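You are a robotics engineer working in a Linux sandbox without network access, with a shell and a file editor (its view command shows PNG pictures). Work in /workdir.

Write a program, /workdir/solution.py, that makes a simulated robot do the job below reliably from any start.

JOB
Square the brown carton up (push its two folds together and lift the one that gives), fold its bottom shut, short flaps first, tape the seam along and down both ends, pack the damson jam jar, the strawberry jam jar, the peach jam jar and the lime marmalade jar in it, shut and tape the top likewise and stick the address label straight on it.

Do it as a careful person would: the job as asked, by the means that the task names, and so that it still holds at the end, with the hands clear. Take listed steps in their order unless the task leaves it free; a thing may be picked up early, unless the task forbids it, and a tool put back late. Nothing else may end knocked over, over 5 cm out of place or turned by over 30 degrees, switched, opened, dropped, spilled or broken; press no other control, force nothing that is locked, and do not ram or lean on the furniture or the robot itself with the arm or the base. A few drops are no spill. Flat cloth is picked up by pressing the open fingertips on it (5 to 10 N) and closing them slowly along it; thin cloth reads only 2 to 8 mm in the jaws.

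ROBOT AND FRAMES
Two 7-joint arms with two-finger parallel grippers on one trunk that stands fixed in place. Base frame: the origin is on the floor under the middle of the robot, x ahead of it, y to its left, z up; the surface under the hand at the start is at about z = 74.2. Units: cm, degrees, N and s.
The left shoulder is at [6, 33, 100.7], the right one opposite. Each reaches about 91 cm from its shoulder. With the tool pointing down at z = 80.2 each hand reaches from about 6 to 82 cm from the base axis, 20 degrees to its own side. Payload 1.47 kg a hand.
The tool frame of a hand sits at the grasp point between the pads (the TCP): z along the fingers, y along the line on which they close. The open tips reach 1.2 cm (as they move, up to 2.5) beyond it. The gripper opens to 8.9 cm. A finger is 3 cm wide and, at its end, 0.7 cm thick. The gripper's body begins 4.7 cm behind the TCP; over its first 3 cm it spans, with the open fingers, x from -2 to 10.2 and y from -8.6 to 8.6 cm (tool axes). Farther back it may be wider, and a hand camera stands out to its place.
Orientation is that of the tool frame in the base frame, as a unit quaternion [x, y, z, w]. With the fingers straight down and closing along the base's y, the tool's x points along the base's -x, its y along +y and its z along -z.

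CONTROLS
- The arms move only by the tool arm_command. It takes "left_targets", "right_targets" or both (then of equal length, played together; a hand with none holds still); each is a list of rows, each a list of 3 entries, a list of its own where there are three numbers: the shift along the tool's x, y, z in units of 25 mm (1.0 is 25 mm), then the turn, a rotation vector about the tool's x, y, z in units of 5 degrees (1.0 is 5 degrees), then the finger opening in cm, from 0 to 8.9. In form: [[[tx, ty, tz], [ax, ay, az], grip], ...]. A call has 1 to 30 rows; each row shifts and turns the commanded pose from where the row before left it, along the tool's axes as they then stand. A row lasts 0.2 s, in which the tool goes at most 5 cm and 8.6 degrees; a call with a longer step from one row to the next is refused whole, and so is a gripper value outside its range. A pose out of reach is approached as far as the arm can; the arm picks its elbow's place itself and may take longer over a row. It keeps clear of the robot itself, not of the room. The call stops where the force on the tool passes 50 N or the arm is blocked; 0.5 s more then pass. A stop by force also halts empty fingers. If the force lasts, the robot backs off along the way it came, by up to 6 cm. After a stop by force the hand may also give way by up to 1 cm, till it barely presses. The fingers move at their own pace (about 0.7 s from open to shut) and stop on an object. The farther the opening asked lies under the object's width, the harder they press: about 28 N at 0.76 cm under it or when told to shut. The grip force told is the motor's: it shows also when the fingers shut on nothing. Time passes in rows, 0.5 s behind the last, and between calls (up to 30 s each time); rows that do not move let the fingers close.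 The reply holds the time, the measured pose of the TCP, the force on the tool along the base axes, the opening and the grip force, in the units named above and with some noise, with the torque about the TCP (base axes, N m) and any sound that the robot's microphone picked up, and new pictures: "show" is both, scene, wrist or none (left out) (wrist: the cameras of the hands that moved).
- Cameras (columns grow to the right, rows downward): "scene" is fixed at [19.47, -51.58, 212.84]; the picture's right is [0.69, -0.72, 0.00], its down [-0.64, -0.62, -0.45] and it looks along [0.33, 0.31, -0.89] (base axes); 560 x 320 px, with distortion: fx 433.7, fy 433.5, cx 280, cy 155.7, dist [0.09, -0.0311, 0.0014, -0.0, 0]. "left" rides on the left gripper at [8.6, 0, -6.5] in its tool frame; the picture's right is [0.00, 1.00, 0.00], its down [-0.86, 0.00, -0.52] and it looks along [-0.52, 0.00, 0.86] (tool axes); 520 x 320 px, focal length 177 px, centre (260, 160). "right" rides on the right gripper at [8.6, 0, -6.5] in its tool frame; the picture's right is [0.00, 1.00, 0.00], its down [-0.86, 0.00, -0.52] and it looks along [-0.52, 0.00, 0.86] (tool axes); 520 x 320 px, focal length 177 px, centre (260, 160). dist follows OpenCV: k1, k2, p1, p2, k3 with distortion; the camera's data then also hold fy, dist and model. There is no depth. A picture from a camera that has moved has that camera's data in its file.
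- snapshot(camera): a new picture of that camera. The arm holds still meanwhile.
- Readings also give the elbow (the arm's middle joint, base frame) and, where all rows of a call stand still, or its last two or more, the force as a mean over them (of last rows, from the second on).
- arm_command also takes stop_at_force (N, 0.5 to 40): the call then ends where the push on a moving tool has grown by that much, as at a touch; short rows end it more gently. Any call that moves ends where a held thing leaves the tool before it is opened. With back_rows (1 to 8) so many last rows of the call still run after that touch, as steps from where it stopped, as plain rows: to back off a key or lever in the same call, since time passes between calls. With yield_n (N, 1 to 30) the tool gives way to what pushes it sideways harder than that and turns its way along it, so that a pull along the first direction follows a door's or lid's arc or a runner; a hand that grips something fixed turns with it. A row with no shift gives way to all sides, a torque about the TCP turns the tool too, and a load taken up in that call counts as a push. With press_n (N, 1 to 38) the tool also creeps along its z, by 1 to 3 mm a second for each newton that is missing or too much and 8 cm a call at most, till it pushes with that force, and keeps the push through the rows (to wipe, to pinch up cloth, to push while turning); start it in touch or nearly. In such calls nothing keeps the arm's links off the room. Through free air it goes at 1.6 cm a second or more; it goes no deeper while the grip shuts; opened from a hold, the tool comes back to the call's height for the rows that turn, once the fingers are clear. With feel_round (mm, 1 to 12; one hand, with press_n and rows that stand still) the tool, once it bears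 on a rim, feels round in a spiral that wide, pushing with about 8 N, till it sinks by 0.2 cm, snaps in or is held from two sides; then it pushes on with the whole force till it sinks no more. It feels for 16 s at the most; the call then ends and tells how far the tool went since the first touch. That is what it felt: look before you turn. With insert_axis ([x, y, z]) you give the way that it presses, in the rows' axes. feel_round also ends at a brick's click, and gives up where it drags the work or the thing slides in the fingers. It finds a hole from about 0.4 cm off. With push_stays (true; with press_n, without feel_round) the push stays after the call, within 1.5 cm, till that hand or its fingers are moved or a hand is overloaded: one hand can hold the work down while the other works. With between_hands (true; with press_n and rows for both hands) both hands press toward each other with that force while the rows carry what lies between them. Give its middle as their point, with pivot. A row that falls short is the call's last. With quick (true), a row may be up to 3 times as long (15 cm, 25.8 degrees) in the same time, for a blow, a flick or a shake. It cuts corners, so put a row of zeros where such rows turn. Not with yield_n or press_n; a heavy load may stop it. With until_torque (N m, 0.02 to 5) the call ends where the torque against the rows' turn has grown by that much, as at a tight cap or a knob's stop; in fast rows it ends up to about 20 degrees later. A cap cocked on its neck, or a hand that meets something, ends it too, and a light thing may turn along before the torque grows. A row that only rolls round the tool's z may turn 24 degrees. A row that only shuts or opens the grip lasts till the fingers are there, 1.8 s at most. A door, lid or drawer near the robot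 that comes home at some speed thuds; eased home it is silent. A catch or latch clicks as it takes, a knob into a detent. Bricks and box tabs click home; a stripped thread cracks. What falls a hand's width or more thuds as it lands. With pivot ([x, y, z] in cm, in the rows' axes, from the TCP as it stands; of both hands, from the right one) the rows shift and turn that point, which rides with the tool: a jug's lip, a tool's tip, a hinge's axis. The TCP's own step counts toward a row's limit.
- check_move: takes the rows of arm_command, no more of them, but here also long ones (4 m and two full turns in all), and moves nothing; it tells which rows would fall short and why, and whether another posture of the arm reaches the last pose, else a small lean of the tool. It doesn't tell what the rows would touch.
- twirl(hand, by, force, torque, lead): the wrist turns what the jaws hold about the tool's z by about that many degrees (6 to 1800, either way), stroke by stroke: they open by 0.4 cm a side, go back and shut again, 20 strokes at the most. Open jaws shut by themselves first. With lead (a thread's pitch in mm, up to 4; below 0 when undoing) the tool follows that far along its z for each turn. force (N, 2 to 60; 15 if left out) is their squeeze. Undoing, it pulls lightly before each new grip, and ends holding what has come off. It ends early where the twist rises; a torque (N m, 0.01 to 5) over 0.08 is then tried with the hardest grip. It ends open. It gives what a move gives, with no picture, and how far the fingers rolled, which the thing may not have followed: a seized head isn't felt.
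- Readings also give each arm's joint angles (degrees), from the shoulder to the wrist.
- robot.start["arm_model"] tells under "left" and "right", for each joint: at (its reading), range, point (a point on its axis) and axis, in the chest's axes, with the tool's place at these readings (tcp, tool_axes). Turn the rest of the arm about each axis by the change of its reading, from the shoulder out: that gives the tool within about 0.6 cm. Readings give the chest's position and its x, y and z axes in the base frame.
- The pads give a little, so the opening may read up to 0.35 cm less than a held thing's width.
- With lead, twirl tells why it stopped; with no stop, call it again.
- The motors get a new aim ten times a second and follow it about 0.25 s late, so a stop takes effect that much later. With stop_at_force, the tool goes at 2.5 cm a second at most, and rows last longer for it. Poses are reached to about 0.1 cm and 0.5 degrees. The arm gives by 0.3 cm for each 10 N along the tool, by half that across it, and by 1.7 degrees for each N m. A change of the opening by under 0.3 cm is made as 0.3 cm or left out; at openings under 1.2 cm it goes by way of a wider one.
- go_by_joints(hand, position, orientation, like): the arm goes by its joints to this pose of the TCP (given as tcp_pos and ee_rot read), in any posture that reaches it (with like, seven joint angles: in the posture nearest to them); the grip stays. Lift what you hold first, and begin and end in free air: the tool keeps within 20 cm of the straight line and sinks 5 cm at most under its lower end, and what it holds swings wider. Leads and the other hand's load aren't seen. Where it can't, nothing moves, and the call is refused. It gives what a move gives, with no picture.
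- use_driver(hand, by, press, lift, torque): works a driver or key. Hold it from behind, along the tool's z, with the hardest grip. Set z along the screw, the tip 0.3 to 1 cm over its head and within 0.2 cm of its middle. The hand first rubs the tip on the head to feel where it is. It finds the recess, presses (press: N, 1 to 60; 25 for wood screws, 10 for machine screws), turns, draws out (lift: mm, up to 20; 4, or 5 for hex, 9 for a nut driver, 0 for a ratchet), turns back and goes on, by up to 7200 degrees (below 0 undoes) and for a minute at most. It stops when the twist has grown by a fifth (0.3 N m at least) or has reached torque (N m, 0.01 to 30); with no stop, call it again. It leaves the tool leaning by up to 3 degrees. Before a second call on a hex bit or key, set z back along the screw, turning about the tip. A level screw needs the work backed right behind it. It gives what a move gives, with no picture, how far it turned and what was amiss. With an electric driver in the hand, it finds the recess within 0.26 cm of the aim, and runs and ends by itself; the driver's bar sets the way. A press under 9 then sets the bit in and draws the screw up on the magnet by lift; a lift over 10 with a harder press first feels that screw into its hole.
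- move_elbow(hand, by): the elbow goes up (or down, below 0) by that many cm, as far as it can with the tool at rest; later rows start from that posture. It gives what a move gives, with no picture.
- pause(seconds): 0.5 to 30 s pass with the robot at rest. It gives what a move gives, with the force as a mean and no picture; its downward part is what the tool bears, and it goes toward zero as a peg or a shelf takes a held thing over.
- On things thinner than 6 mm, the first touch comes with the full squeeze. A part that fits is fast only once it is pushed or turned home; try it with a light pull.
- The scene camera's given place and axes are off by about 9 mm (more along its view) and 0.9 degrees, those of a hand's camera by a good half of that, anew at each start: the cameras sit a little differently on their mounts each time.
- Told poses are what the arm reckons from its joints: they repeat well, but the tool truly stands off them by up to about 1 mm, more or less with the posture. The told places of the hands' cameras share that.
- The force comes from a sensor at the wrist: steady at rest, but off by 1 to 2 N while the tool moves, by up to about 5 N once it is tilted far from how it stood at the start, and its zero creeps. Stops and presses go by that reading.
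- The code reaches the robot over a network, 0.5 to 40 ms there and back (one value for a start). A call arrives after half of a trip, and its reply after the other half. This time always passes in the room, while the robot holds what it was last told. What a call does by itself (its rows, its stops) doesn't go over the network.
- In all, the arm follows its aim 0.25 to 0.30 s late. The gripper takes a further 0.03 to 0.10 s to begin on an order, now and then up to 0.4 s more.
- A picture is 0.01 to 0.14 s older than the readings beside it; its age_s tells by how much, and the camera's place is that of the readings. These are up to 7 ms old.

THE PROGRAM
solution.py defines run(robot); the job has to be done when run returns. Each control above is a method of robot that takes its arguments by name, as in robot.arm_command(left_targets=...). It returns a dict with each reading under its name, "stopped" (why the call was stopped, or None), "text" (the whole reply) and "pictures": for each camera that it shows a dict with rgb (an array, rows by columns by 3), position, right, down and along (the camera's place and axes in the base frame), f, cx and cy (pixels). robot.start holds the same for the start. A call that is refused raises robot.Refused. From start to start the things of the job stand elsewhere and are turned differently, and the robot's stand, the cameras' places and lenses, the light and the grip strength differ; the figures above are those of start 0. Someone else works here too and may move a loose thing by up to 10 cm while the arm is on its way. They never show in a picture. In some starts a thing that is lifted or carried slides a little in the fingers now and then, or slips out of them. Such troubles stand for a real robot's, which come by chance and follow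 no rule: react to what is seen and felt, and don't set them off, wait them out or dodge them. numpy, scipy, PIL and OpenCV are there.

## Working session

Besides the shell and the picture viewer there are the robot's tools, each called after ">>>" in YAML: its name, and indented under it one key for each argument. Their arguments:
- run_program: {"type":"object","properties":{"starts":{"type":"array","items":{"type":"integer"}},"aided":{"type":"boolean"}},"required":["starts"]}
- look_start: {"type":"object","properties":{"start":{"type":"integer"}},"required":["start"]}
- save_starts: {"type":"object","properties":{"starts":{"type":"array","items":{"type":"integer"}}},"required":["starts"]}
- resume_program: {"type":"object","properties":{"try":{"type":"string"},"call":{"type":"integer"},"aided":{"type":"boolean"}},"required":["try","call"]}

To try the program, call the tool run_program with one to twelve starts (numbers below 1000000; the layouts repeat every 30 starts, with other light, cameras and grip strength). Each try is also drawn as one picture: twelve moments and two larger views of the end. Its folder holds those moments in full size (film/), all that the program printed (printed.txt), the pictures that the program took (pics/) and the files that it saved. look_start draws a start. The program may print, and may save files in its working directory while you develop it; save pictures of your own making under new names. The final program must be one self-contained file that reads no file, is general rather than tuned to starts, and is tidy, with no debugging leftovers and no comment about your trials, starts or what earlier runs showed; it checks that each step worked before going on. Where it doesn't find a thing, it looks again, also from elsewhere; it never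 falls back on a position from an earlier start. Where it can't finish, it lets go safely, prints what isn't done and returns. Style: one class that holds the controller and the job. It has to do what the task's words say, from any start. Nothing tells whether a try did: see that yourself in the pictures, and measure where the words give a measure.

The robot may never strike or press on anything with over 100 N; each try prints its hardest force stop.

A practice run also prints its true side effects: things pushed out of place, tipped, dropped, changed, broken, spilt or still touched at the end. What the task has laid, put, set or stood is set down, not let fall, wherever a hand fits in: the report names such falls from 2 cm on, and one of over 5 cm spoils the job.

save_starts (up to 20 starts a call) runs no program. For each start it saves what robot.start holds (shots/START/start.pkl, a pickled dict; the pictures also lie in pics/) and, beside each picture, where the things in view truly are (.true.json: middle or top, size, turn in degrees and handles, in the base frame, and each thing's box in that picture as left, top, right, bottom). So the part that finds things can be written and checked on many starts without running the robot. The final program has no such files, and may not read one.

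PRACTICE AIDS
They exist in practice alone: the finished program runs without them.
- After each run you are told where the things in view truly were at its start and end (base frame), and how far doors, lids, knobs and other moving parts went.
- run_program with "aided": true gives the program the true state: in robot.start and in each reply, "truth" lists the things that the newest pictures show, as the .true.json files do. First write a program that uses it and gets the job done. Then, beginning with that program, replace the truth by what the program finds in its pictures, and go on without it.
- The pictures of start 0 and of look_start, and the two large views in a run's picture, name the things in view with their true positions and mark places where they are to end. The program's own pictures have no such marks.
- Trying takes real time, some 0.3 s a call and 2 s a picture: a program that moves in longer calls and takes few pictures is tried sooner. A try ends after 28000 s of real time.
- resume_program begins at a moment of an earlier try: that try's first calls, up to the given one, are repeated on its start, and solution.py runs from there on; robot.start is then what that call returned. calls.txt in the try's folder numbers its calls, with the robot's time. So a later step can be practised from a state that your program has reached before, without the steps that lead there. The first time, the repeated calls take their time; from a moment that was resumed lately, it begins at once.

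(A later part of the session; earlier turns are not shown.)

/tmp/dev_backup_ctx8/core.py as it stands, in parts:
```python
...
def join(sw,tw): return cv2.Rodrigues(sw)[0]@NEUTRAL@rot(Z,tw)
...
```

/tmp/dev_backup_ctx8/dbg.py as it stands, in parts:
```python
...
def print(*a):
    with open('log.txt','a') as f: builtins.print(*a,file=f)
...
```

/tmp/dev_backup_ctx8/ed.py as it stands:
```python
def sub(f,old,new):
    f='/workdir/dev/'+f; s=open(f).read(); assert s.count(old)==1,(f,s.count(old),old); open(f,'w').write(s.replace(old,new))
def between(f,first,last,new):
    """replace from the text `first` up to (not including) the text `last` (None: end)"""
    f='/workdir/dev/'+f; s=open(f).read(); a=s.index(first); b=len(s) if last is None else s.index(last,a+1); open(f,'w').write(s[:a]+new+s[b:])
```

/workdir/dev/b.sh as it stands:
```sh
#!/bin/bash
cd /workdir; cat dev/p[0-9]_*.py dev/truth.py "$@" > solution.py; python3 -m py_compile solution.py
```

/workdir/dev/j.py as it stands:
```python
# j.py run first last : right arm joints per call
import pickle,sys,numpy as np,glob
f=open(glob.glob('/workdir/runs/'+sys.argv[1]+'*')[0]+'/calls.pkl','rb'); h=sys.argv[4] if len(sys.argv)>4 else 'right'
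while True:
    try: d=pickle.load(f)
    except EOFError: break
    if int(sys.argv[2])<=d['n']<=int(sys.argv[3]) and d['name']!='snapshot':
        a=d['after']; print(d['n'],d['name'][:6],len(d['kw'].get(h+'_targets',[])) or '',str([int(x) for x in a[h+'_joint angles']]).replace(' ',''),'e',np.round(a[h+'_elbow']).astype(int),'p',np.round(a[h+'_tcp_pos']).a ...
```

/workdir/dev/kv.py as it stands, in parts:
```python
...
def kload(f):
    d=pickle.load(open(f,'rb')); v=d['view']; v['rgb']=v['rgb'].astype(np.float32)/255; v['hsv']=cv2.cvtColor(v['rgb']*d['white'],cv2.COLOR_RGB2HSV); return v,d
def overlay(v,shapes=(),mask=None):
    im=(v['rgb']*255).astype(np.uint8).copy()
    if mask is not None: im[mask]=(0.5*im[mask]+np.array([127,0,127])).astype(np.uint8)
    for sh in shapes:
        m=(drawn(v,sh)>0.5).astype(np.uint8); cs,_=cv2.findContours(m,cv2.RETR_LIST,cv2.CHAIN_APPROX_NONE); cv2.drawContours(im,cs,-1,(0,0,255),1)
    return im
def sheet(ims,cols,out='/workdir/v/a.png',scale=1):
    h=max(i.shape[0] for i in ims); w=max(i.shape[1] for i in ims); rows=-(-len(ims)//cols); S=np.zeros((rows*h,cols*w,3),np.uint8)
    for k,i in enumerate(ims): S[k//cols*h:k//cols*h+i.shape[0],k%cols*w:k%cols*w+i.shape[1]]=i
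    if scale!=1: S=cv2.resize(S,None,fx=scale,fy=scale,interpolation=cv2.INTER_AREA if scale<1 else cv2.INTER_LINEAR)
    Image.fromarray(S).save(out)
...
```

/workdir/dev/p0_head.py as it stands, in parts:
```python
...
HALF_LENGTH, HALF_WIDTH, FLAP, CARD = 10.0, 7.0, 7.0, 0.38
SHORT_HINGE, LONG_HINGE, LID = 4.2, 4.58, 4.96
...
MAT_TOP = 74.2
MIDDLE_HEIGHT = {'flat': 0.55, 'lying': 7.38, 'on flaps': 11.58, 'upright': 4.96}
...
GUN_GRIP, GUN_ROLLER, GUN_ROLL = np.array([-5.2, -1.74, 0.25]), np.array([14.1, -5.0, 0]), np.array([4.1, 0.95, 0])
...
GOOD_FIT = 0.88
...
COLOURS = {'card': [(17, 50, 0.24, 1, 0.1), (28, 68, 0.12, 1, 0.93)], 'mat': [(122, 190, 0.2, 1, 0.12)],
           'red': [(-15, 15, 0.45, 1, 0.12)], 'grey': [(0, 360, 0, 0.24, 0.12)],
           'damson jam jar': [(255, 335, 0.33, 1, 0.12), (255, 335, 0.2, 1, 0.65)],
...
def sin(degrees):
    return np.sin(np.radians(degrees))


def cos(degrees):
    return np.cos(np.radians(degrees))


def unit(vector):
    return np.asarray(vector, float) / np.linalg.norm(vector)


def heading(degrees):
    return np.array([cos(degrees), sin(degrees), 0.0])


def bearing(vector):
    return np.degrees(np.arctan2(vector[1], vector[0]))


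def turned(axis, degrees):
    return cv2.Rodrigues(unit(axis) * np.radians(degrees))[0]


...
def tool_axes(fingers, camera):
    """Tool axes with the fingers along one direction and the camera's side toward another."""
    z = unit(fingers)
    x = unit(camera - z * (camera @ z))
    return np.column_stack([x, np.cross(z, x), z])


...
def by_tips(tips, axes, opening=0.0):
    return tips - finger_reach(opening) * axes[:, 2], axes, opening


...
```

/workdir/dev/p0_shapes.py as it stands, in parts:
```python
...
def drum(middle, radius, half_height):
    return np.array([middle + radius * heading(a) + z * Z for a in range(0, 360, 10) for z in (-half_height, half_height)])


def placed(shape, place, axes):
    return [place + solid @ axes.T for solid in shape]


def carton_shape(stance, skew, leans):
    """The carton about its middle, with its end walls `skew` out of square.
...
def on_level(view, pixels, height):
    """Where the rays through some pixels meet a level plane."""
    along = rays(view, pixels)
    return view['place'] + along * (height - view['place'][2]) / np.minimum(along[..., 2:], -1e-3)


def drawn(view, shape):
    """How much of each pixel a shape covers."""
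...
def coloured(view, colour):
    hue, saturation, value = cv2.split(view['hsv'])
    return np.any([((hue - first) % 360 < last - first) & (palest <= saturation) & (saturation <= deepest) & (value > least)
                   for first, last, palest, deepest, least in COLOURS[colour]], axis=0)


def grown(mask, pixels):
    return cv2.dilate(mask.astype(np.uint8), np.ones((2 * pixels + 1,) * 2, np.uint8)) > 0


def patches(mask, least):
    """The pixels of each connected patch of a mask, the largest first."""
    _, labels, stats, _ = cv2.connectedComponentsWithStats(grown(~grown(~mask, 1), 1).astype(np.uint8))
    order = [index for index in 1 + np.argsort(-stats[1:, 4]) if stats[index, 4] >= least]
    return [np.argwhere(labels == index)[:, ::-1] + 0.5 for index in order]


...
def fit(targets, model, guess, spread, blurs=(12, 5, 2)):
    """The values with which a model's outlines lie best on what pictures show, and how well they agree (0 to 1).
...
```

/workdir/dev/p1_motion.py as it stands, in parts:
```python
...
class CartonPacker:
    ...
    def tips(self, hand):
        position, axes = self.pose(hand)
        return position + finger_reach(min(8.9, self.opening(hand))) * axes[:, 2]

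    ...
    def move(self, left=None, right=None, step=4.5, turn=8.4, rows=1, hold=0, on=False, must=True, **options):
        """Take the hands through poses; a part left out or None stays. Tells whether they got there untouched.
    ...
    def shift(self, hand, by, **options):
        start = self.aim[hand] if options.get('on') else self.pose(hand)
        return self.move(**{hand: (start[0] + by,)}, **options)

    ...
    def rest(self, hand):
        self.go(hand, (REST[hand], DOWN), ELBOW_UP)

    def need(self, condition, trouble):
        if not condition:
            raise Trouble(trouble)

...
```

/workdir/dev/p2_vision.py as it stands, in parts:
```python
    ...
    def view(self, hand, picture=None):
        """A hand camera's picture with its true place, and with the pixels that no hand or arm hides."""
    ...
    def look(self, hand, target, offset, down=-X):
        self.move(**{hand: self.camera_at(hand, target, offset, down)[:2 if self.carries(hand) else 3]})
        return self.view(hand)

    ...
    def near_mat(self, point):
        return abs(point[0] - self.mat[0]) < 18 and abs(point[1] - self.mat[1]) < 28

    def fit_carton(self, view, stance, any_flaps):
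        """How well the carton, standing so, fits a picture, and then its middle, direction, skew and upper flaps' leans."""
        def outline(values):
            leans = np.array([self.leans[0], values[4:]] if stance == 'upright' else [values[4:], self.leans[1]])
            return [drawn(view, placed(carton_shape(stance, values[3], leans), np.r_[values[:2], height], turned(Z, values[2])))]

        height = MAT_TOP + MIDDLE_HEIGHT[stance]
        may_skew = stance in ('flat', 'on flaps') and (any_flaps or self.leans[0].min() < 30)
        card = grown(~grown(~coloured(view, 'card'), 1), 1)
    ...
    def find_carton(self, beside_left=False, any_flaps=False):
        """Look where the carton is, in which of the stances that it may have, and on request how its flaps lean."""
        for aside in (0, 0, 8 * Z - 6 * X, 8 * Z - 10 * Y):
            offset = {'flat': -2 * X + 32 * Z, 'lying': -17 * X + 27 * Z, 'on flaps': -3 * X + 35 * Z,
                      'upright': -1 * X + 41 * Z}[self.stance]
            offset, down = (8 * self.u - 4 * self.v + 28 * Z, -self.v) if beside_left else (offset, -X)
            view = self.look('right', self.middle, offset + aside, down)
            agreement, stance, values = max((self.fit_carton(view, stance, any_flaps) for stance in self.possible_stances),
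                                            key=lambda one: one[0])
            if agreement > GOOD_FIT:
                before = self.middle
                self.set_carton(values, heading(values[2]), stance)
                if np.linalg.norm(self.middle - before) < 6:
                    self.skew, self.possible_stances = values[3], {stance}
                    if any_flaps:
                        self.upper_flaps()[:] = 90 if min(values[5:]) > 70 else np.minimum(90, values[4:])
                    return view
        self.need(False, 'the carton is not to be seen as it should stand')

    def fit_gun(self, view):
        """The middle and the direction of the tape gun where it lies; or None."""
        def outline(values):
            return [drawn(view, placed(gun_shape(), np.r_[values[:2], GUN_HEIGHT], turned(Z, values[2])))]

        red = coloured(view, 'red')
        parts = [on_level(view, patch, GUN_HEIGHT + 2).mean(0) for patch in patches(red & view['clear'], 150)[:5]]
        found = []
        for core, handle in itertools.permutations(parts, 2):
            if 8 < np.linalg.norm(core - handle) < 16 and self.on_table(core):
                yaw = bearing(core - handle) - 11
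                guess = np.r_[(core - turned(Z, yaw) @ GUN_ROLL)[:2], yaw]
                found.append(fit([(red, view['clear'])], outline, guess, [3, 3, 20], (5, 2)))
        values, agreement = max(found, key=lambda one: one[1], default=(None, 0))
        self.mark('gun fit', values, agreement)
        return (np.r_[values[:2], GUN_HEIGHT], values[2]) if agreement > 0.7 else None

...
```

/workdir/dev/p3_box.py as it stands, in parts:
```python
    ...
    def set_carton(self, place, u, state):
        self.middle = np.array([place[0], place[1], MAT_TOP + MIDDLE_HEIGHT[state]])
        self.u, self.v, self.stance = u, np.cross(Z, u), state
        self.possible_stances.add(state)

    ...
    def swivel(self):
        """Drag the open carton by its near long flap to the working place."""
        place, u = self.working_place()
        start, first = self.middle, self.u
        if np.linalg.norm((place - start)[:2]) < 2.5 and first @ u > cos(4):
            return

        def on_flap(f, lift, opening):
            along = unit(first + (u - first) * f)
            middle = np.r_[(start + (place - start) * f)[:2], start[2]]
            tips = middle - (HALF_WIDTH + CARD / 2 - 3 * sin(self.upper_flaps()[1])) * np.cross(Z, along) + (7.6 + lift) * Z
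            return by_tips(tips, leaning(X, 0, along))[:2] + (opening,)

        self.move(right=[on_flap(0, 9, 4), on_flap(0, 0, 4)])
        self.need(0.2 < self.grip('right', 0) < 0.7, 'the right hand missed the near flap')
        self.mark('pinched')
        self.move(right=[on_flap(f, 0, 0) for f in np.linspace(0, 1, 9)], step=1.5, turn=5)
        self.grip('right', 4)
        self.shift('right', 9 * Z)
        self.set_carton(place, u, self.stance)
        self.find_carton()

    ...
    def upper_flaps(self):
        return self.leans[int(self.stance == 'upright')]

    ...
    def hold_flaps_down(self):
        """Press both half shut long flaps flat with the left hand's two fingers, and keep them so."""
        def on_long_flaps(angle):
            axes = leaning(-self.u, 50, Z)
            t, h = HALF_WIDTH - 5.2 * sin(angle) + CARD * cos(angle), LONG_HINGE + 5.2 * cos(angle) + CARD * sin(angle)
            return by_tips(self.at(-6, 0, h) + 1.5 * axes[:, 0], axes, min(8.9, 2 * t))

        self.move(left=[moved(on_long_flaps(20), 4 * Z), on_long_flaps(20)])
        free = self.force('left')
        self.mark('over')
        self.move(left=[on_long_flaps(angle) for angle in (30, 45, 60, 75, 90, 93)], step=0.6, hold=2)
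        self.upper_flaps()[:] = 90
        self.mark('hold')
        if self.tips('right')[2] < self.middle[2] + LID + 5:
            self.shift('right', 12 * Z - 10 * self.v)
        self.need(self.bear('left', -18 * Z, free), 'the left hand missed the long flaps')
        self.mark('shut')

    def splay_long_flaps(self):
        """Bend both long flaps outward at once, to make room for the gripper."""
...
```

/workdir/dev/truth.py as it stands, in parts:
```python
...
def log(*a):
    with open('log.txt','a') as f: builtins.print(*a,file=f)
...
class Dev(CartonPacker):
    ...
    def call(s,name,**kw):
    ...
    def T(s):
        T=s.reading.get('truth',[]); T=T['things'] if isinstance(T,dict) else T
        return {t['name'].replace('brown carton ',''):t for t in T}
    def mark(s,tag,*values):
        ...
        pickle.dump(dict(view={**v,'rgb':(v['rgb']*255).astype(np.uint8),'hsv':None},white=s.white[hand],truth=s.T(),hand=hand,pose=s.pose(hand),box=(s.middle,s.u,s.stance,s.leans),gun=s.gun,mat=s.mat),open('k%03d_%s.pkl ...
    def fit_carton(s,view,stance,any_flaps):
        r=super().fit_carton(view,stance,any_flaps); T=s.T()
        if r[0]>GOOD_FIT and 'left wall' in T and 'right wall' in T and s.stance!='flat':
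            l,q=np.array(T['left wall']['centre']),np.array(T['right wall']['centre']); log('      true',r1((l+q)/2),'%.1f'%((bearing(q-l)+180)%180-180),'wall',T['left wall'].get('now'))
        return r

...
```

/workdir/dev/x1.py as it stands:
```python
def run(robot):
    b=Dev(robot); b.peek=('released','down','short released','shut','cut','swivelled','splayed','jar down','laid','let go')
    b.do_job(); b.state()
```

```bash
cd /workdir && R=runs/067_start39; sed -n '/DONE packing the lime/,$p' $R/log.txt | head -0; grep -n "DONE" $R/log.txt | cut -c1-60; sed -n '205,262p' $R/log.txt | cut -c1-250
```

```text
14:25 DONE looking the table over L[-68.9,-23.3,35.9] F[0.2,
15:25 DONE finding the jars L[-68.9,-23.3,35.9] F[0.2,0.1,0.
34:57 DONE squaring the carton up L[-22.7,0.2,17.0] F[0.1,0.
44:77 DONE standing it bottom up L[-69.2,-12.7,23.7] F[0.2,0
126:209 DONE shutting and taping its bottom L[-58.6,27.8,25.
150:271 DONE turning it over L[-69.0,-15.8,30.4] F[0.3,0.1,-
160:291 DONE opening it wide L[-61.4,23.9,30.4] F[0.4,-0.2,-
172:305 DONE packing the damson jam jar L[-60.6,24.2,30.4] F
183:319 DONE packing the strawberry jam jar L[-60.8,24.7,30.
193:333 DONE packing the peach jam jar L[-60.8,24.1,30.4] F[
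202:347 DONE packing the lime marmalade jar L[-60.8,24.3,30.
352 short released L[-17.0,8.1,17.8] F[0.2,0.1,-0.1] w0.0 [-4,11,43,121,0,10,-11] R[7.4,0.3,18.6] F[-0.3,0.1,0.1] w0.0 [-133,-36,114,83,37,79,28]
      rt=54.9 ft=-27.2 bat=-33.5 lt=49.2 rw=89.0 lw=89.0 baw=91.0 rbo=89.7 babo=90.0 | bc[-0.0,7.2,-0.3] djj[-4.4,3.3,-1.2] sjj[4.9,3.0,-1.2] pjj[-4.8,-2.6,-1.2] lmj[4.9,-2.6,-1.2] rw[10.3,-0.1,-0.3] lw[-10.1,-0.0,-0.3] baw[0.2,-7.1,-0.3] -48.0
355 carton fit upright [ 61.51 -24.58 -47.82   0.11  55.   -59.22 -14.89] 0.96
355 carton fit upright [ 61.55 -24.54 -47.77   0.    55.   -60.93 -13.19] 0.96
355 carton fit upright [ 57.1  -28.52 -48.29   0.2   26.9   55.23 -73.44] 0.8
357 shorts held L[-13.2,9.1,12.8] F[0.3,0.0,-0.1] w4.0 [-18,41,59,124,1,-22,-26] R[0.1,-2.4,4.3] F[-0.7,0.6,4.2] w7.4 [-113,-52,104,104,54,69,110]
359 pinched L[-6.9,7.6,9.6] F[1.5,-4.2,3.0] w0.4 [-4,50,51,110,2,-21,-28] R[0.0,-2.3,4.3] F[-0.2,1.7,4.1] w7.4 [-113,-52,104,104,54,69,110]
360 far flap L[-7.0,3.0,7.4] F[-0.9,-5.0,3.9] w0.4 [59,53,-2,99,44,-51,-77] R[0.0,-2.4,4.2] F[-0.0,1.6,2.4] w7.4 [-113,-52,104,105,54,69,110]
362 near ready L[-7.0,3.5,7.4] F[0.1,-2.5,3.2] w0.4 [60,53,-3,99,45,-51,-78] R[-2.0,-12.7,4.3] F[-0.6,0.2,-0.3] w0.0 [-89,-26,83,142,71,46,80]
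363 near flap L[-7.0,3.7,7.3] F[0.6,-0.1,3.0] w0.4 [60,53,-3,99,45,-51,-78] R[-1.9,-2.3,6.8] F[0.4,-0.1,5.2] w0.0 [-100,-32,98,126,71,49,92]
364 near held L[-7.0,3.7,7.3] F[1.2,-0.4,3.0] w0.4 [60,53,-3,98,45,-51,-79] R[4.7,-2.1,5.7] F[-1.4,0.6,9.4] w0.0 [-119,-36,109,116,72,53,88]
368 over L[-4.9,-0.2,11.3] F[0.4,-0.8,3.4] w8.9 [48,37,3,95,52,-5,-51] R[4.7,-2.1,5.7] F[-0.4,1.4,7.2] w0.0 [-119,-36,109,116,72,53,88]
369 hold L[-5.1,-0.5,6.5] F[1.0,-6.6,12.5] w3.5 [40,40,15,97,51,-13,-56] R[4.6,-2.0,5.6] F[-1.5,2.1,7.0] w0.0 [-119,-36,109,116,72,53,88]
373 shut L[-5.1,-0.5,6.4] F[0.7,-1.6,19.7] w3.7 [38,41,18,98,50,-15,-56] R[4.5,-12.2,17.3] F[-0.6,0.2,0.0] w0.0 [-93,-26,71,123,54,64,91]
      lt=88.4 bat=75.2 lw=89.0 ft=46.8 baw=91.0 lbo=89.7 rt=88.9 babo=90.0 fbo=90.0 | bc[0.3,8.4,-0.3] djj[-4.3,4.7,-1.2] sjj[4.8,3.9,-1.2] pjj[-4.9,-1.2,-1.2] lmj[4.7,-1.8,-1.2] lw[-10.2,1.8,-0.3] baw[-0.3,-6.0,-0.3] -51.0
376 carton fit upright [ 62.19 -23.65 -51.13  -0.59  90.    90.    90.  ] 0.96
      true [62.4,-23.8,78.9] -51.2 wall 89.0
380 gun fit [ 63.24 -64.52   0.35] 0.87
384 gun fit [ 63.   -64.57   0.34] 0.84
386 at gun L[-4.8,-1.9,6.3] F[1.1,-1.3,17.5] w3.7 [39,41,17,98,50,-15,-56] R[31.3,-29.1,-3.6] F[-0.3,0.3,-0.1] w6.5 [-60,38,30,111,80,8,-119]
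388 gun level L[-4.8,-1.9,6.3] F[0.6,-1.5,18.2] w3.7 [39,41,17,98,50,-15,-55] R[29.5,-31.6,17.5] F[-0.3,0.4,-4.0] w2.2 [-33,18,-2,92,7,62,-38] roller[41.4,-22.1,2.8]
389 gun in hand [49.72  0.18  0.2 ] 0.98
392 gun in hand [49.16  0.37 -0.18] 0.99
394 roll 12.7 -6.0 3 0 f=1.9,0.1 at [11.8,-5.9] aim [11.7,-5.9] F[1.5,0.3,-4.1] LF[0.6,-1.3,18.1]
395 roll 11.8 -6.0 3 0 f=4.6,0.2 at [11.6,-5.8] aim [10.9,-5.9] F[4.2,-0.0,-4.0] LF[0.6,-1.4,18.2] rip
396 roll 11.6 -6.0 3 0 f=5.3,0.0 at [11.5,-5.8] aim [10.7,-5.9] F[4.9,-0.3,-4.2] LF[0.4,-1.5,18.2]
397 roll 11.5 -4.5 3 0 f=5.1,-0.2 at [11.5,-4.3] aim [10.6,-4.4] F[4.7,0.2,-4.4] LF[0.4,-1.5,18.3] rip, snap, rip
398 roll 11.5 -3.0 3 0 f=5.5,-0.9 at [11.5,-2.9] aim [10.5,-2.9] F[5.2,0.3,-5.1] LF[-0.1,-1.5,18.3] rip
399 roll 11.5 -1.5 3 0 f=5.6,-0.7 at [11.4,-1.5] aim [10.5,-1.4] F[5.2,0.3,-4.9] LF[0.1,-1.5,18.3] rip
400 roll 11.4 -0.2 3 0 f=3.4,0.6 at [11.4,-0.1] aim [11.0,-0.1] F[3.0,0.1,-3.6] LF[0.2,-1.5,18.1]
401 roll 11.4 0.3 6 18 f=2.3,4.1 at [11.0,0.5] aim [10.9,0.3] F[1.9,0.4,-0.1] LF[0.4,-1.4,18.1]
402 roll 11.1 0.8 9 36 f=3.5,1.1 at [10.9,0.6] aim [10.8,0.7] F[3.2,0.4,-3.1] LF[0.2,-1.4,18.2]
403 roll 10.8 1.1 12 54 f=5.0,-1.7 at [10.9,0.7] aim [10.5,1.0] F[4.6,0.6,-5.9] LF[-0.3,-1.5,18.4]
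404 roll 10.4 1.3 15 72 f=5.8,0.2 at [10.8,1.1] aim [10.2,1.2] F[5.4,0.3,-4.0] LF[-0.1,-1.3,18.1]
405 roll 9.9 1.4 18 90 f=7.5,0.3 at [10.8,1.2] aim [9.8,1.2] F[7.1,0.2,-3.9] LF[-0.4,-1.3,18.3]
406 roll 9.9 1.6 18 90 f=7.2,-1.1 at [10.7,1.3] aim [9.8,1.4] F[6.8,-0.1,-5.3] LF[-0.7,-1.4,18.5]
407 roll 9.9 1.8 18 90 f=6.9,-0.9 at [10.7,1.5] aim [9.8,1.6] F[6.5,0.3,-5.1] LF[-0.6,-1.3,18.4]
408 roll 9.9 2.0 18 90 f=6.7,-0.2 at [10.7,1.7] aim [9.8,1.8] F[6.3,0.0,-4.4] LF[-0.6,-1.3,18.5]
409 roll 9.9 2.2 18 90 f=5.7,1.2 at [10.6,2.0] aim [9.8,2.0] F[5.3,-0.3,-3.0] LF[-0.3,-1.4,18.4]
410 roll 9.3 2.0 18 90 f=7.7,3.9 at [10.5,2.0] aim [9.2,1.6] F[7.4,-0.3,-0.3] LF[-0.2,-1.5,18.1]
411 roll 8.0 2.0 18 90 f=10.8,1.8 at [9.5,1.9] aim [7.9,1.6] F[10.4,-1.1,-2.4] LF[-2.1,-2.1,19.5]
412 roll 8.0 1.9 18 90 f=10.2,2.8 at [9.5,1.9] aim [7.9,1.4] F[9.8,-0.9,-1.4] LF[-2.8,-2.1,19.4]
413 roll 6.3 1.9 18 90 f=13.6,1.2 at [8.2,1.9] aim [6.2,1.4] F[13.2,1.1,-3.0] LF[-4.5,-2.3,20.2]
414 roll 6.3 1.9 18 90 f=3.6,9.6 at [7.0,2.2] aim [6.2,1.4] F[3.2,-1.8,5.4] LF[1.0,-2.5,17.9]
415 roll 4.4 2.2 18 90 f=2.4,7.8 at [4.6,2.3] aim [4.3,1.8] F[2.0,-0.5,3.6] LF[1.8,-2.5,16.2]
416 roll 2.5 2.3 18 90 f=2.3,7.4 at [2.6,2.3] aim [2.4,1.9] F[1.9,-1.1,3.2] LF[1.3,-2.3,16.2]
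416 half way L[-4.9,-1.7,6.2] F[1.3,-2.3,16.2] w3.5 [41,41,15,98,51,-15,-56] R[0.0,1.2,25.2] F[1.9,-1.1,3.2] w2.2 [-9,-8,19,129,29,16,119] roller[2.6,0.1,2.3]
427 anchored L[-1.5,7.1,2.9] F[1.5,3.9,8.0] w0.0 [12,60,30,72,58,30,-32] R[-0.1,1.4,24.7] F[-0.1,0.3,-4.2] w2.2 [-9,-8,19,129,30,17,119] roller[2.2,0.2,1.8] snap
428 roll -0.1 1.8 24 90 f=-0.1,2.0 at [-0.6,1.4] aim [-0.4,1.4] F[-0.5,0.2,-2.2] LF[1.9,3.8,6.7]
429 roll -0.1 1.4 24 90 f=-0.1,1.9 at [-0.5,1.0] aim [-0.4,0.9] F[-0.5,0.4,-2.3] LF[1.9,3.7,6.5]
430 roll -0.1 1.0 24 90 f=0.3,1.9 at [-0.5,0.6] aim [-0.4,0.5] F[-0.1,0.3,-2.3] LF[1.9,3.6,6.4]
431 roll -0.1 0.6 24 90 f=0.1,1.9 at [-0.5,0.2] aim [-0.4,0.2] F[-0.2,0.3,-2.3] LF[1.7,3.6,6.3]
432 roll -2.1 0.2 29 90 f=1.1,3.2 at [-2.5,-0.2] aim [-2.4,-0.3] F[0.7,0.4,-1.0] LF[1.5,3.6,5.7]
433 roll -2.1 -0.2 29 90 f=1.0,6.8 at [-2.4,-0.4] aim [-2.4,-0.7] F[0.6,0.3,2.6] LF[1.9,3.7,5.6]
434 roll -4.1 -0.4 35 90 f=3.1,9.7 at [-3.9,-0.2] aim [-4.5,-0.9] F[2.7,0.0,5.5] LF[1.7,3.6,5.4]
435 roll -6.1 -0.2 40 90 f=3.7,10.5 at [-5.7,-0.0] aim [-6.5,-0.9] F[3.3,-0.5,6.3] LF[1.5,3.6,5.4]
436 roll -7.6 -0.0 45 90 f=1.3,12.8 at [-7.5,0.3] aim [-8.1,-0.7] F[0.9,0.0,8.6] LF[1.5,3.7,5.2]
437 roll -8.9 0.3 48 90 f=0.2,0.2 at [-9.7,-0.6] aim [-9.4,-0.5] F[-0.2,0.1,-4.0] LF[1.1,3.4,4.9]
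```

```bash
cd /workdir && R=runs/067_start46; grep -E "gun|TROUBLE|DONE| tape |cut|half way|anchored" $R/log.txt | sed -E 's/ L\[.*(roller.*)/ \1/; s/ L\[.*//' | cut -c1-150 | head -120; tail -12 $R/printed.txt | cut -c1-300
```

```text
21 gun fit [ 67.9  -58.21   4.38] 0.83
25 DONE looking the table over
25 DONE finding the jars
51 DONE squaring the carton up
71 DONE standing it bottom up
112 gun fit [ 67.83 -58.28   3.48] 0.8
116 gun fit [ 67.73 -58.34   4.16] 0.73
118 at gun
120 gun level
121 gun in hand [48.17  0.42  0.13] 0.98
124 gun in hand [66.74 -0.32  1.74] 0.79
124 TROUBLE the tape gun hangs askew in the fingers roller[14.6,4.5,5.4]
127 gun down
137 gun fit [ 68.12 -58.38   3.21] 0.82
141 gun fit [ 68.05 -58.4    3.36] 0.74
143 at gun
145 gun level roller[35.2,-27.4,-6.8]
146 gun in hand [44.94  0.05  0.04] 0.99
149 gun in hand [54.08 -0.07  0.7 ] 0.81
167 half way roller[2.6,0.1,1.7]
176 anchored roller[2.5,0.1,1.7]
201 cut roller[-11.7,-0.0,11.9]
209 gun down
215 gun fit [ 67.97 -58.12   2.06] 0.75
217 tape [0.14 0.49 0.67 0.72 0.67 0.73 0.64]
221 tape [-0.04 -0.02 -0.01]
221 TROUBLE the tape does not lie along the seam and down both ends
235 TROUBLE the carton is not to be seen as it should stand
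255 gun fit [ 67.95 -58.18   2.83] 0.82
259 gun fit [ 67.84 -58.23   2.91] 0.71
261 at gun
263 gun level roller[31.5,-31.3,-4.9]
264 gun in hand [46.01  0.22 -0.08] 0.99
267 gun in hand [45.35  0.33 -0.46] 0.96
285 half way roller[2.6,0.0,1.5]
293 anchored roller[2.6,0.1,1.5]
317 cut roller[-11.4,-0.1,12.0] snap
325 gun down
331 gun fit [ 68.1  -58.26   1.78] 0.84
333 tape [0.46 0.45 0.44 0.43 0.43 0.43 0.41]
337 tape [0.27 0.3  0.29]
341 tape [0.54 0.55 0.55]
341 DONE shutting and taping its bottom
407 DONE turning it over
429 DONE opening it wide
433 TROUBLE the fingers came down on the damson jam jar
459 DONE packing the damson jam jar
477 DONE packing the strawberry jam jar
508 DONE packing the peach jam jar
539 DONE packing the lime marmalade jar
576 gun fit [ 68.07 -58.26   1.61] 0.84
580 gun fit [ 68.03 -58.28   1.46] 0.73
582 at gun
584 gun level roller[42.3,-16.7,3.0]
585 gun in hand [48.1   0.24  0.06] 0.98
588 gun in hand [67.35 -0.43  1.63] 0.8
588 TROUBLE the tape gun hangs askew in the fingers roller[14.7,4.8,5.4]
591 gun down
601 gun fit [ 68.27 -58.28  -0.81] 0.78
605 gun fit [ 68.27 -58.21  -1.08] 0.66
607 at gun
609 gun level roller[39.4,-19.5,-0.1]
610 gun in hand [46.01  0.2  -0.01] 0.99
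613 gun in hand [58.66 -0.3   1.12] 0.88
613 TROUBLE the tape gun hangs askew in the fingers roller[14.7,3.1,4.9]
616 gun down
626 gun fit [ 68.28 -58.33  -0.76] 0.79
630 gun fit [ 68.13 -58.41  -0.1 ] 0.71
632 at gun
634 gun level roller[40.8,-18.6,1.2]
635 gun in hand [47.09  0.36  0.04] 0.99
638 gun in hand [63.07 -0.44  1.63] 0.84
638 TROUBLE the tape gun hangs askew in the fingers roller[14.5,3.6,5.1]
641 gun down
651 gun fit [ 68.58 -58.32   0.22] 0.83
655 gun fit [ 68.51 -58.38   0.15] 0.73
657 at gun
659 gun level roller[40.4,-18.8,0.6]
660 gun in hand [45.79  0.16 -0.05] 0.98
663 gun in hand [74.2   0.82  1.04] 0.65
663 TROUBLE the tape gun hangs askew in the fingers roller[14.7,8.8,5.7]
663 TROUBLE the tape gun hangs askew in the fingers roller[14.7,8.8,5.7]
670 gun down
676 gun fit [ 68.23 -58.41   0.45] 0.85
680 tape [0.23 0.69 0.63 0.77 0.53 0.8  0.7 ]
684 tape [ 0.1   0.01 -0.  ]
699 gun fit [ 68.26 -58.36   0.16] 0.82
703 gun fit [ 68.14 -58.36   0.05] 0.73
705 at gun
707 gun level roller[38.1,-21.2,-2.9]
708 gun in hand [44.81 -0.08  0.06] 0.98
711 gun in hand [56.59 -0.58  1.15] 0.89
711 TROUBLE the tape gun hangs askew in the fingers roller[14.6,2.7,4.8]
714 gun down
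724 gun fit [ 68.38 -58.52  -1.38] 0.83
728 gun fit [ 68.33 -58.52  -2.08] 0.72
730 at gun
732 gun level roller[40.9,-18.3,1.9]
733 gun in hand [45.75  0.15  0.01] 0.99
736 gun in hand [57.45 -0.48  1.27] 0.87
736 TROUBLE the tape gun hangs askew in the fingers roller[14.5,2.7,4.9]
739 gun down
749 gun fit [ 68.47 -58.44  -2.44] 0.78
753 gun fit [ 68.49 -58.41  -1.7 ] 0.73
755 at gun
757 gun level roller[40.9,-18.0,1.7]
758 gun in hand [45.5   0.02  0.03] 0.99
761 gun in hand [57.22 -0.51  1.14] 0.88
761 TROUBLE the tape gun hangs askew in the fingers roller[14.7,2.7,4.9]
764 gun down
774 gun fit [ 68.45 -58.47  -0.75] 0.83
778 gun fit [ 68.3  -58.41  -2.17] 0.67
780 at gun
782 gun level roller[41.2,-18.0,1.7]
783 gun in hand [45.4  -0.    0.01] 0.98
786 gun in hand [59.93 -0.13  0.72] 0.86
786 TROUBLE the tape gun hangs askew in the fingers roller[14.7,4.2,4.9]
786 TROUBLE the tape gun hangs askew in the fingers roller[14.7,4.2,4.9]
793 gun down
799 gun fit [ 68.35 -58.46  -1.03] 0.85
Stopped because the tape does not lie along the seam and down both ends. Not done: shutting and taping its top, sticking the label on.
```

```bash
cd /workdir && R=runs/067_start46; python3 - <<'E'
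exec(open('dev/kv.py').read())
import pickle
R='runs/067_start46/'
ims=[]
for n in (121,124,149,267,588,663):
    v,d=kload(R+'k%03d_right.pkl'%n); ims.append(overlay(v)); print(n,np.round(d['pose'][0],1),[ (k,t.get('centre'),t.get('yaw')) for k,t in d['truth'].items() if 'gun' in k or 'tape' in k])
sheet(ims,3,scale=0.8)
E
python3 dev/j.py 067_start46 118 124 right | cut -c1-220; python3 dev/j.py 067_start46 263 267 right | cut -c1-220
```

```text
121 [ 60.6 -60.4  99.1] [('red tape gun', [65.5, -58.7, 95.4], -1.0)]
124 [ 75.1 -31.  114.8] [('red tape gun', [76.7, -32.3, 108.8], -38.0)]
149 [ 74.9 -31.  114.5] [('red tape gun', [76.6, -32.1, 108.6], -44.0)]
267 [ 76.6 -29.6 114.8] [('red tape gun', [78.5, -30.4, 109.0], -20.0)]
588 [ 70.6 -33.7 107.8] [('red tape gun', [72.0, -35.1, 101.9], -47.0)]
663 [ 70.5 -33.7 108. ] [('red tape gun', [72.0, -35.0, 102.1], -36.0)]
118 arm_co 2 [-66,46,45,112,55,-4,-101] e [ 19 -53 118] p [ 63 -61  77] F [0 0 0] 
119 arm_co 1 [-66,46,45,112,55,-4,-101] e [ 19 -53 118] p [ 63 -61  77] F [0 1 0] 
120 arm_co 7 [-28,20,0,89,4,62,-29] e [ 19 -40 126] p [ 61 -60  99] F [ 0  0 -4] 
122 arm_co 30 [-10,11,8,86,31,46,103] e [ 17 -34 128] p [ 73 -29 118] F [-1  0 -4] 
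123 arm_co 3 [-13,25,7,67,34,64,110] e [ 23 -36 125] p [ 75 -31 115] F [ 0  0 -4] 
263 arm_co 7 [-27,20,0,88,4,62,-29] e [ 20 -40 126] p [ 61 -60  99] F [-1  1 -4] 
265 arm_co 30 [-11,22,6,72,38,60,95] e [ 22 -36 126] p [ 75 -29 117] F [ 0  0 -4] 
266 arm_co 2 [-12,35,6,52,37,74,104] e [ 27 -37 122] p [ 77 -30 115] F [-1  0 -4] 
```

View /workdir/v/a.png

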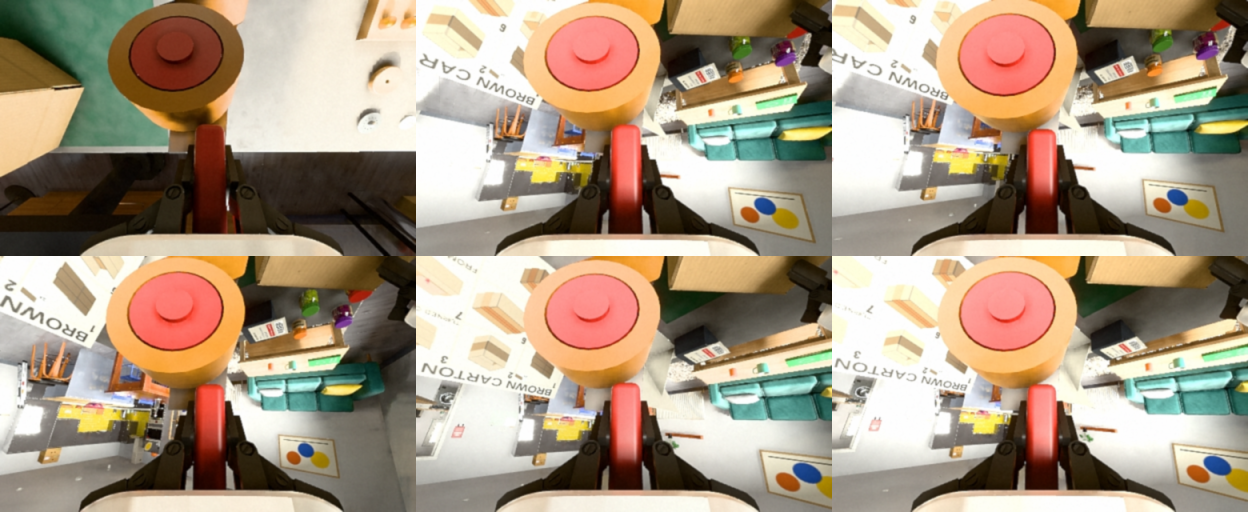

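```bash
cd /workdir && python3 - <<'E'
exec(open('dev/kv.py').read())
R='runs/067_start46/'
ims=[]
for n in (121,124,663):
    v,d=kload(R+'k%03d_right.pkl'%n); ims.append(overlay(v,mask=coloured(v,'red'))[:200,80:380]); print(n,d['white'],[np.round(v['hsv'][r,c],2) for r,c in ((60,185),(95,215),(45,245),(90,150),(135,200),(190,260))])
sheet(ims,3,scale=1.3)
E
```

```text
121 [0.98 0.96 1.06] [array([9.86, 0.79, 0.47], dtype=float32), array([9.38, 0.85, 0.46], dtype=float32), array([10.93,  0.68,  0.46], dtype=float32), array([34.11,  0.9 ,  0.45], dtype=float32), array([35.03,  0.93,  0.44], dtype=float32), array([10.66,  0.93,  0.44], dtype=float32)]
124 [0.98 0.96 1.06] [array([354.41,   0.43,   0.98], dtype=float32), array([357.67,   0.51,   0.98], dtype=float32), array([355.69,   0.46,   0.97], dtype=float32), array([25.53,  0.38,  0.98], dtype=float32), array([30.7 ,  0.59,  0.98], dtype=float32), array([359.44,   0.52,   0.98], dtype=float32)]
663 [0.98 0.96 1.06] [array([353.61,   0.41,   0.98], dtype=float32), array([355.9 ,   0.47,   0.98], dtype=float32), array([353.04,   0.41,   0.98], dtype=float32), array([26.03,  0.29,  0.98], dtype=float32), array([30.07,  0.5 ,  0.98], dtype=float32), array([355.8 ,   0.42,   0.98], dtype=float32)]
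```

View /workdir/v/a.png

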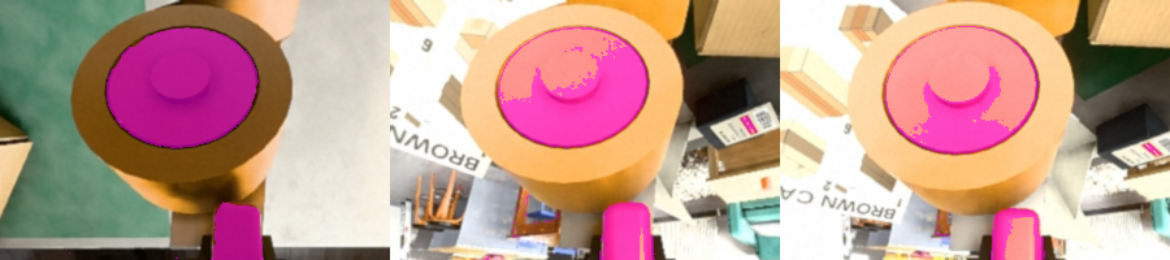

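```bash
cd /workdir && grep -hE "^[0-9]+ shut " runs/06[3-7]*/log.txt | sed -E 's/ R\[.*//' | awk '{print $3,$4,$5}' | tr '\n' ';' | cut -c1-3000; echo; grep -hE "^[0-9]+ anchored " runs/06[5-7]*/log.txt | sed -E 's/ R\[.*//' | awk '{print $3,$4}' | tr '\n' ';' | cut -c1-1800; cat dev/ed.py
```

```text
L[-5.0,-0.1,6.0] F[0.6,0.3,15.3] w3.6;L[-5.0,-0.3,5.6] F[-0.3,2.2,18.4] w3.6;L[-4.9,-0.2,6.0] F[1.1,-0.1,16.6] w3.6;L[-5.0,-0.2,6.0] F[1.7,0.5,16.8] w3.7;L[-5.0,-0.2,5.9] F[0.9,-0.3,16.7] w3.6;L[-5.0,-0.3,5.6] F[1.6,1.1,17.1] w3.7;L[-5.0,-0.2,5.9] F[0.9,1.2,17.9] w3.6;L[-5.1,-0.2,5.6] F[-0.7,1.4,17.8] w3.6;L[-4.9,-0.2,6.0] F[1.3,-0.1,15.9] w3.6;L[-4.9,-0.2,5.9] F[0.4,-0.1,16.1] w3.6;L[-5.2,-0.0,5.7] F[-0.4,-0.3,18.3] w3.5;L[-5.0,-0.3,5.9] F[1.6,0.1,16.0] w3.6;L[-5.0,-0.4,5.6] F[1.3,1.8,17.6] w3.7;L[-5.0,-0.1,5.9] F[0.5,0.0,16.7] w3.7;L[-5.0,-0.2,5.6] F[1.4,0.7,17.2] w3.6;L[-4.9,-0.3,6.0] F[1.3,-0.0,15.3] w3.6;L[-5.1,0.1,5.6] F[-2.0,0.0,18.1] w3.6;L[-5.0,-0.2,5.9] F[2.1,1.1,16.9] w3.6;L[-5.0,-0.2,5.9] F[0.2,2.0,18.1] w3.7;L[-4.9,-0.2,6.0] F[-0.5,1.1,17.4] w3.6;L[-5.0,-0.1,5.9] F[1.1,0.2,17.4] w3.6;L[-4.9,-0.2,5.9] F[1.0,-1.0,16.0] w3.6;L[-4.9,-0.2,6.0] F[0.2,-3.1,16.3] w3.6;L[-4.9,-0.1,6.0] F[0.9,0.1,17.1] w3.7;L[-5.0,-0.3,5.9] F[1.7,-0.5,16.2] w3.7;L[-4.9,-0.1,5.9] F[1.6,-0.7,15.9] w3.6;L[-5.1,-0.5,6.4] F[0.7,-1.6,19.7] w3.7;L[-4.9,-0.1,5.9] F[2.6,0.6,17.7] w3.6;L[-5.0,-0.1,5.6] F[2.2,-0.4,21.0] w3.7;L[-5.1,-0.2,5.8] F[2.2,0.5,17.6] w3.6;L[-4.9,-0.2,5.8] F[-0.1,-0.8,18.0] w3.7;L[-5.1,0.1,5.5] F[-0.4,-1.2,24.0] w3.7;L[-5.0,-0.3,5.9] F[0.6,-0.2,15.6] w3.6;L[-5.1,0.1,5.9] F[0.1,0.4,18.5] w3.5;L[-5.0,-0.2,5.6] F[2.5,1.2,17.5] w3.6;L[-5.0,-0.1,5.6] F[0.4,0.9,16.0] w3.3;L[-5.0,0.0,5.6] F[0.4,0.0,14.7] w3.5;L[-5.1,-0.1,5.9] F[-0.5,0.4,19.4] w3.7;L[-5.1,-0.1,5.6] F[1.8,-1.8,21.0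] w3.6;

L[-0.0,5.8,5.5] F[1.9,-0.2,19.8];L[-0.1,5.8,5.2] F[1.4,-0.3,19.2];L[-0.1,5.9,5.6] F[2.4,-0.6,20.0];L[0.0,5.9,5.2] F[0.6,-1.1,19.7];L[0.0,5.8,5.6] F[0.6,-0.8,19.3];L[-0.1,6.0,5.6] F[0.7,-1.3,18.7];L[-0.2,5.9,5.3] F[0.5,-2.5,18.5];L[-0.2,5.9,5.5] F[-0.6,-0.3,20.3];L[0.0,5.8,5.2] F[-0.9,-0.5,19.7];L[-0.1,6.0,5.5] F[0.1,-0.8,20.0];L[-0.0,5.8,5.2] F[0.9,-1.7,19.7];L[-0.0,5.9,5.5] F[1.2,-1.3,19.3];L[-0.2,5.8,5.3] F[-1.0,-1.8,18.9];L[-0.1,5.9,5.5] F[-0.2,-1.0,19.6];L[-0.2,5.8,5.5] F[0.8,2.8,20.5];L[-0.0,5.9,5.6] F[-0.1,-1.1,20.7];L[-0.0,5.9,5.5] F[-1.6,-0.1,21.3];L[-0.0,5.9,5.5] F[1.7,-2.6,19.9];L[-0.1,5.8,5.4] F[-1.9,-4.2,18.6];L[0.0,5.9,5.6] F[-0.3,-0.2,18.9];L[-1.1,5.9,5.5] F[-1.4,-2.0,19.3];L[0.1,5.9,5.5] F[-1.3,-1.6,20.4];L[-1.5,7.1,2.9] F[1.5,3.9,8.0];L[-0.0,5.9,5.5] F[1.7,-0.1,20.7];L[-0.2,5.8,5.3] F[-0.1,-0.2,21.1];L[-0.2,5.8,5.4] F[2.7,-1.3,20.5];L[-0.0,5.8,5.5] F[-0.1,-1.9,21.6];L[-0.3,5.9,5.1] F[-2.8,-3.2,21.7];L[-0.0,5.8,5.5] F[-0.1,-1.2,19.7];L[-0.1,6.0,5.5] F[1.5,-0.3,19.0];L[-0.3,5.8,5.2] F[0.0,-0.7,19.9];L[-0.2,5.8,5.5] F[-0.6,-0.7,21.6];L[-6.3,5.8,5.2] F[0.4,-0.6,21.0];
def sub(f,old,new):
    f='/workdir/dev/'+f; s=open(f).read(); assert s.count(old)==1,(f,s.count(old),old); open(f,'w').write(s.replace(old,new))
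def between(f,first,last,new):
    """replace from the text `first` up to (not including) the text `last` (None: end)"""
    f='/workdir/dev/'+f; s=open(f).read(); a=s.index(first); b=len(s) if last is None else s.index(last,a+1); open(f,'w').write(s[:a]+new+s[b:])
```

```bash
cd /workdir && python3 - <<'E'
exec(open('dev/ed.py').read())
sub('p0_head.py',"'red': [(-15, 15, 0.45, 1, 0.12)], 'grey'","'red': [(-15, 15, 0.45, 1, 0.12), (-20, 8, 0.2, 1, 0.9)], 'grey'")
between('p2_vision.py',"    def fit_carton(self","    def fit_gun(self",'''    def card_in(self, view):
        """The pixels that show card, and those that tell whether they do."""
        card = grown(~grown(~coloured(view, 'card'), 1), 1)
        card = ~grown(~grown(card, 3), 3)
        counts = view['clear'] & (card | ~binary_fill_holes(card))
        if self.gun:
            counts = counts & (drawn(view, placed([drum(GUN_ROLL, 6, 3)], self.gun[0], turned(Z, self.gun[1]))) == 0)
        return card, counts

    def free_end(self, stance):
        """Whether it is the bottom (0) or the top (1) whose flaps can be handled."""
        return int(stance == 'upright' or (stance == 'lying' and self.leans[0].min() > 70))

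    def fit_carton(self, views, stance, any_flaps):
        """How well the carton, standing so, fits some pictures, and then its middle, direction, skew and free flaps' leans."""
        def outline(values):
            leans = self.leans.copy()
            leans[self.free_end(stance)] = np.clip(values[4:], -110, 90)
            shape = placed(carton_shape(stance, values[3], leans), np.r_[values[:2], height], turned(Z, values[2]))
            return [drawn(view, shape) for view in views]

        height, targets = MAT_TOP + MIDDLE_HEIGHT[stance], [self.card_in(view) for view in views]
        may_skew = stance in ('flat', 'on flaps') and self.leans[0].min() < 30
        places = [np.r_[self.middle[:2], bearing(self.u)]]
        for patch in patches(np.all(targets[0], axis=0), 1500)[:3]:
            points = on_level(views[0], patch, height + (0 if stance == 'flat' else LID))
            place, size, angle = cv2.minAreaRect(points[:, :2].astype(np.float32))
            turn = (angle + 90 * (size[1] > size[0]) - bearing(self.u) + 90) % 180 - 90
            if self.near_mat(place):
                places += [np.r_[place, bearing(self.u) + more] for more in (turn, 0)]
        flaps = self.leans[self.free_end(stance)]
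        guesses = [flaps] + [[flaps[0], 0, 0], [flaps[0], 45, 45]] * any_flaps
        spread = np.r_[9, 9, 30, 10 if may_skew else 0.3, np.maximum(0.1 + 40 * any_flaps, -flaps / 3)]
        best = 0, stance, None
        for place in places:
            for guess in guesses:
                values, agreement = fit(targets, outline, np.r_[place, 0, guess], spread)
                self.mark('carton fit', stance, values, agreement)
                if agreement > best[0] and self.near_mat(values):
                    best = agreement, stance, values
            if best[0] > GOOD_FIT:
                break
        return best

    def find_carton(self, beside_left=False, any_flaps=False):
        """Look where the carton is, in which of the stances that it may have, and on request how its flaps lean.

        From above alone, leaning flaps look like a shift of the carton; so they are looked at from its end too.
        """
        for aside in (0, 0, 8 * Z - 6 * X, 8 * Z - 10 * Y):
            offset = {'flat': -2 * X + 32 * Z, 'lying': -17 * X + 27 * Z, 'on flaps': -3 * X + 35 * Z,
                      'upright': -1 * X + 41 * Z}[self.stance]
            offset, down = (8 * self.u - 4 * self.v + 28 * Z, -self.v) if beside_left else (offset, -X)
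            views = [self.look('right', self.middle, offset + aside, down)]
            if any_flaps:
                views.append(self.look('left', self.middle + 3 * Z, 20 * Z - 28 * self.u + aside, -self.u))
                self.rest('left')
            agreement, stance, values = max((self.fit_carton(views, stance, any_flaps) for stance in self.possible_stances),
                                            key=lambda one: one[0])
            if agreement > GOOD_FIT:
                before = self.middle
                self.set_carton(values, heading(values[2]), stance)
                if np.linalg.norm(self.middle - before) < 6:
                    self.skew, self.possible_stances = values[3], {stance}
                    if any_flaps:
                        self.free_flaps()[:] = 90 if min(values[5:]) > 70 else np.clip(values[4:], -110, 90)
                    return views[0]
        self.need(False, 'the carton is not to be seen as it should stand')

''')
for f in ('p3_box.py','p7_run.py'):
    s=open('dev/'+f).read().replace('upper_flaps','free_flaps'); open('dev/'+f,'w').write(s)
sub('p3_box.py',"return self.leans[int(self.stance == 'upright')]","return self.leans[self.free_end(self.stance)]")
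between('p3_box.py',"        def on_flap(f, lift, opening):","        self.move(right=[on_flap(0, 9, 4)",'''        def on_flap(f, back, opening):
            along, lean = unit(first + (u - first) * f), self.free_flaps()[1]
            across = np.cross(Z, along)
            flap = cos(lean) * Z + sin(lean) * across
            hinge = np.r_[(start + (place - start) * f)[:2], start[2] + LONG_HINGE] - (HALF_WIDTH + CARD / 2) * across
            return by_tips(hinge + (3 + back) * flap, tool_axes(-flap, along))[:2] + (opening,)

''')
sub('p3_box.py',"        self.shift('right', 9 * Z)\n        self.set_carton(place, u","        self.move(right=on_flap(1, 9, 4))\n        self.set_carton(place, u")
sub('p3_box.py',"""free), 'the left hand missed the long flaps')
        self.mark('shut')
""","""free), 'the left hand missed the long flaps')
        self.mark('shut')
        self.need(self.tips('left')[2] - self.middle[2] < LID + (1.05 if self.packed else 1.4), 'the long flaps do not lie flat')
""")
sub('truth.py',"def fit_carton(s,view,stance,any_flaps):\n        r=super().fit_carton(view,stance,any_flaps); T=s.T()","def fit_carton(s,view,stance,any_flaps):\n        r=super().fit_carton(view,stance,any_flaps)\n        if any_flaps: s.call('snapshot',camera='scene'); log('      flaps',' '.join(f\"{n}={t['now']}\" for n,t in s.T().items() if 'now' in t and 'flap' in n))\n        T=s.T()")
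sub('p7_run.py',"""        if self.free_flaps()[0] < 30:
            self.swivel()
""","""        if self.free_flaps()[1] < 15:
            self.swivel()
        if self.free_flaps()[0] < 30:
""")
sub('p7_run.py',"tries=4","tries=5")
E
grep -n "upper_flaps" dev/*.py | head; dev/b.sh dev/x1.py
```

```text
(no output)
```

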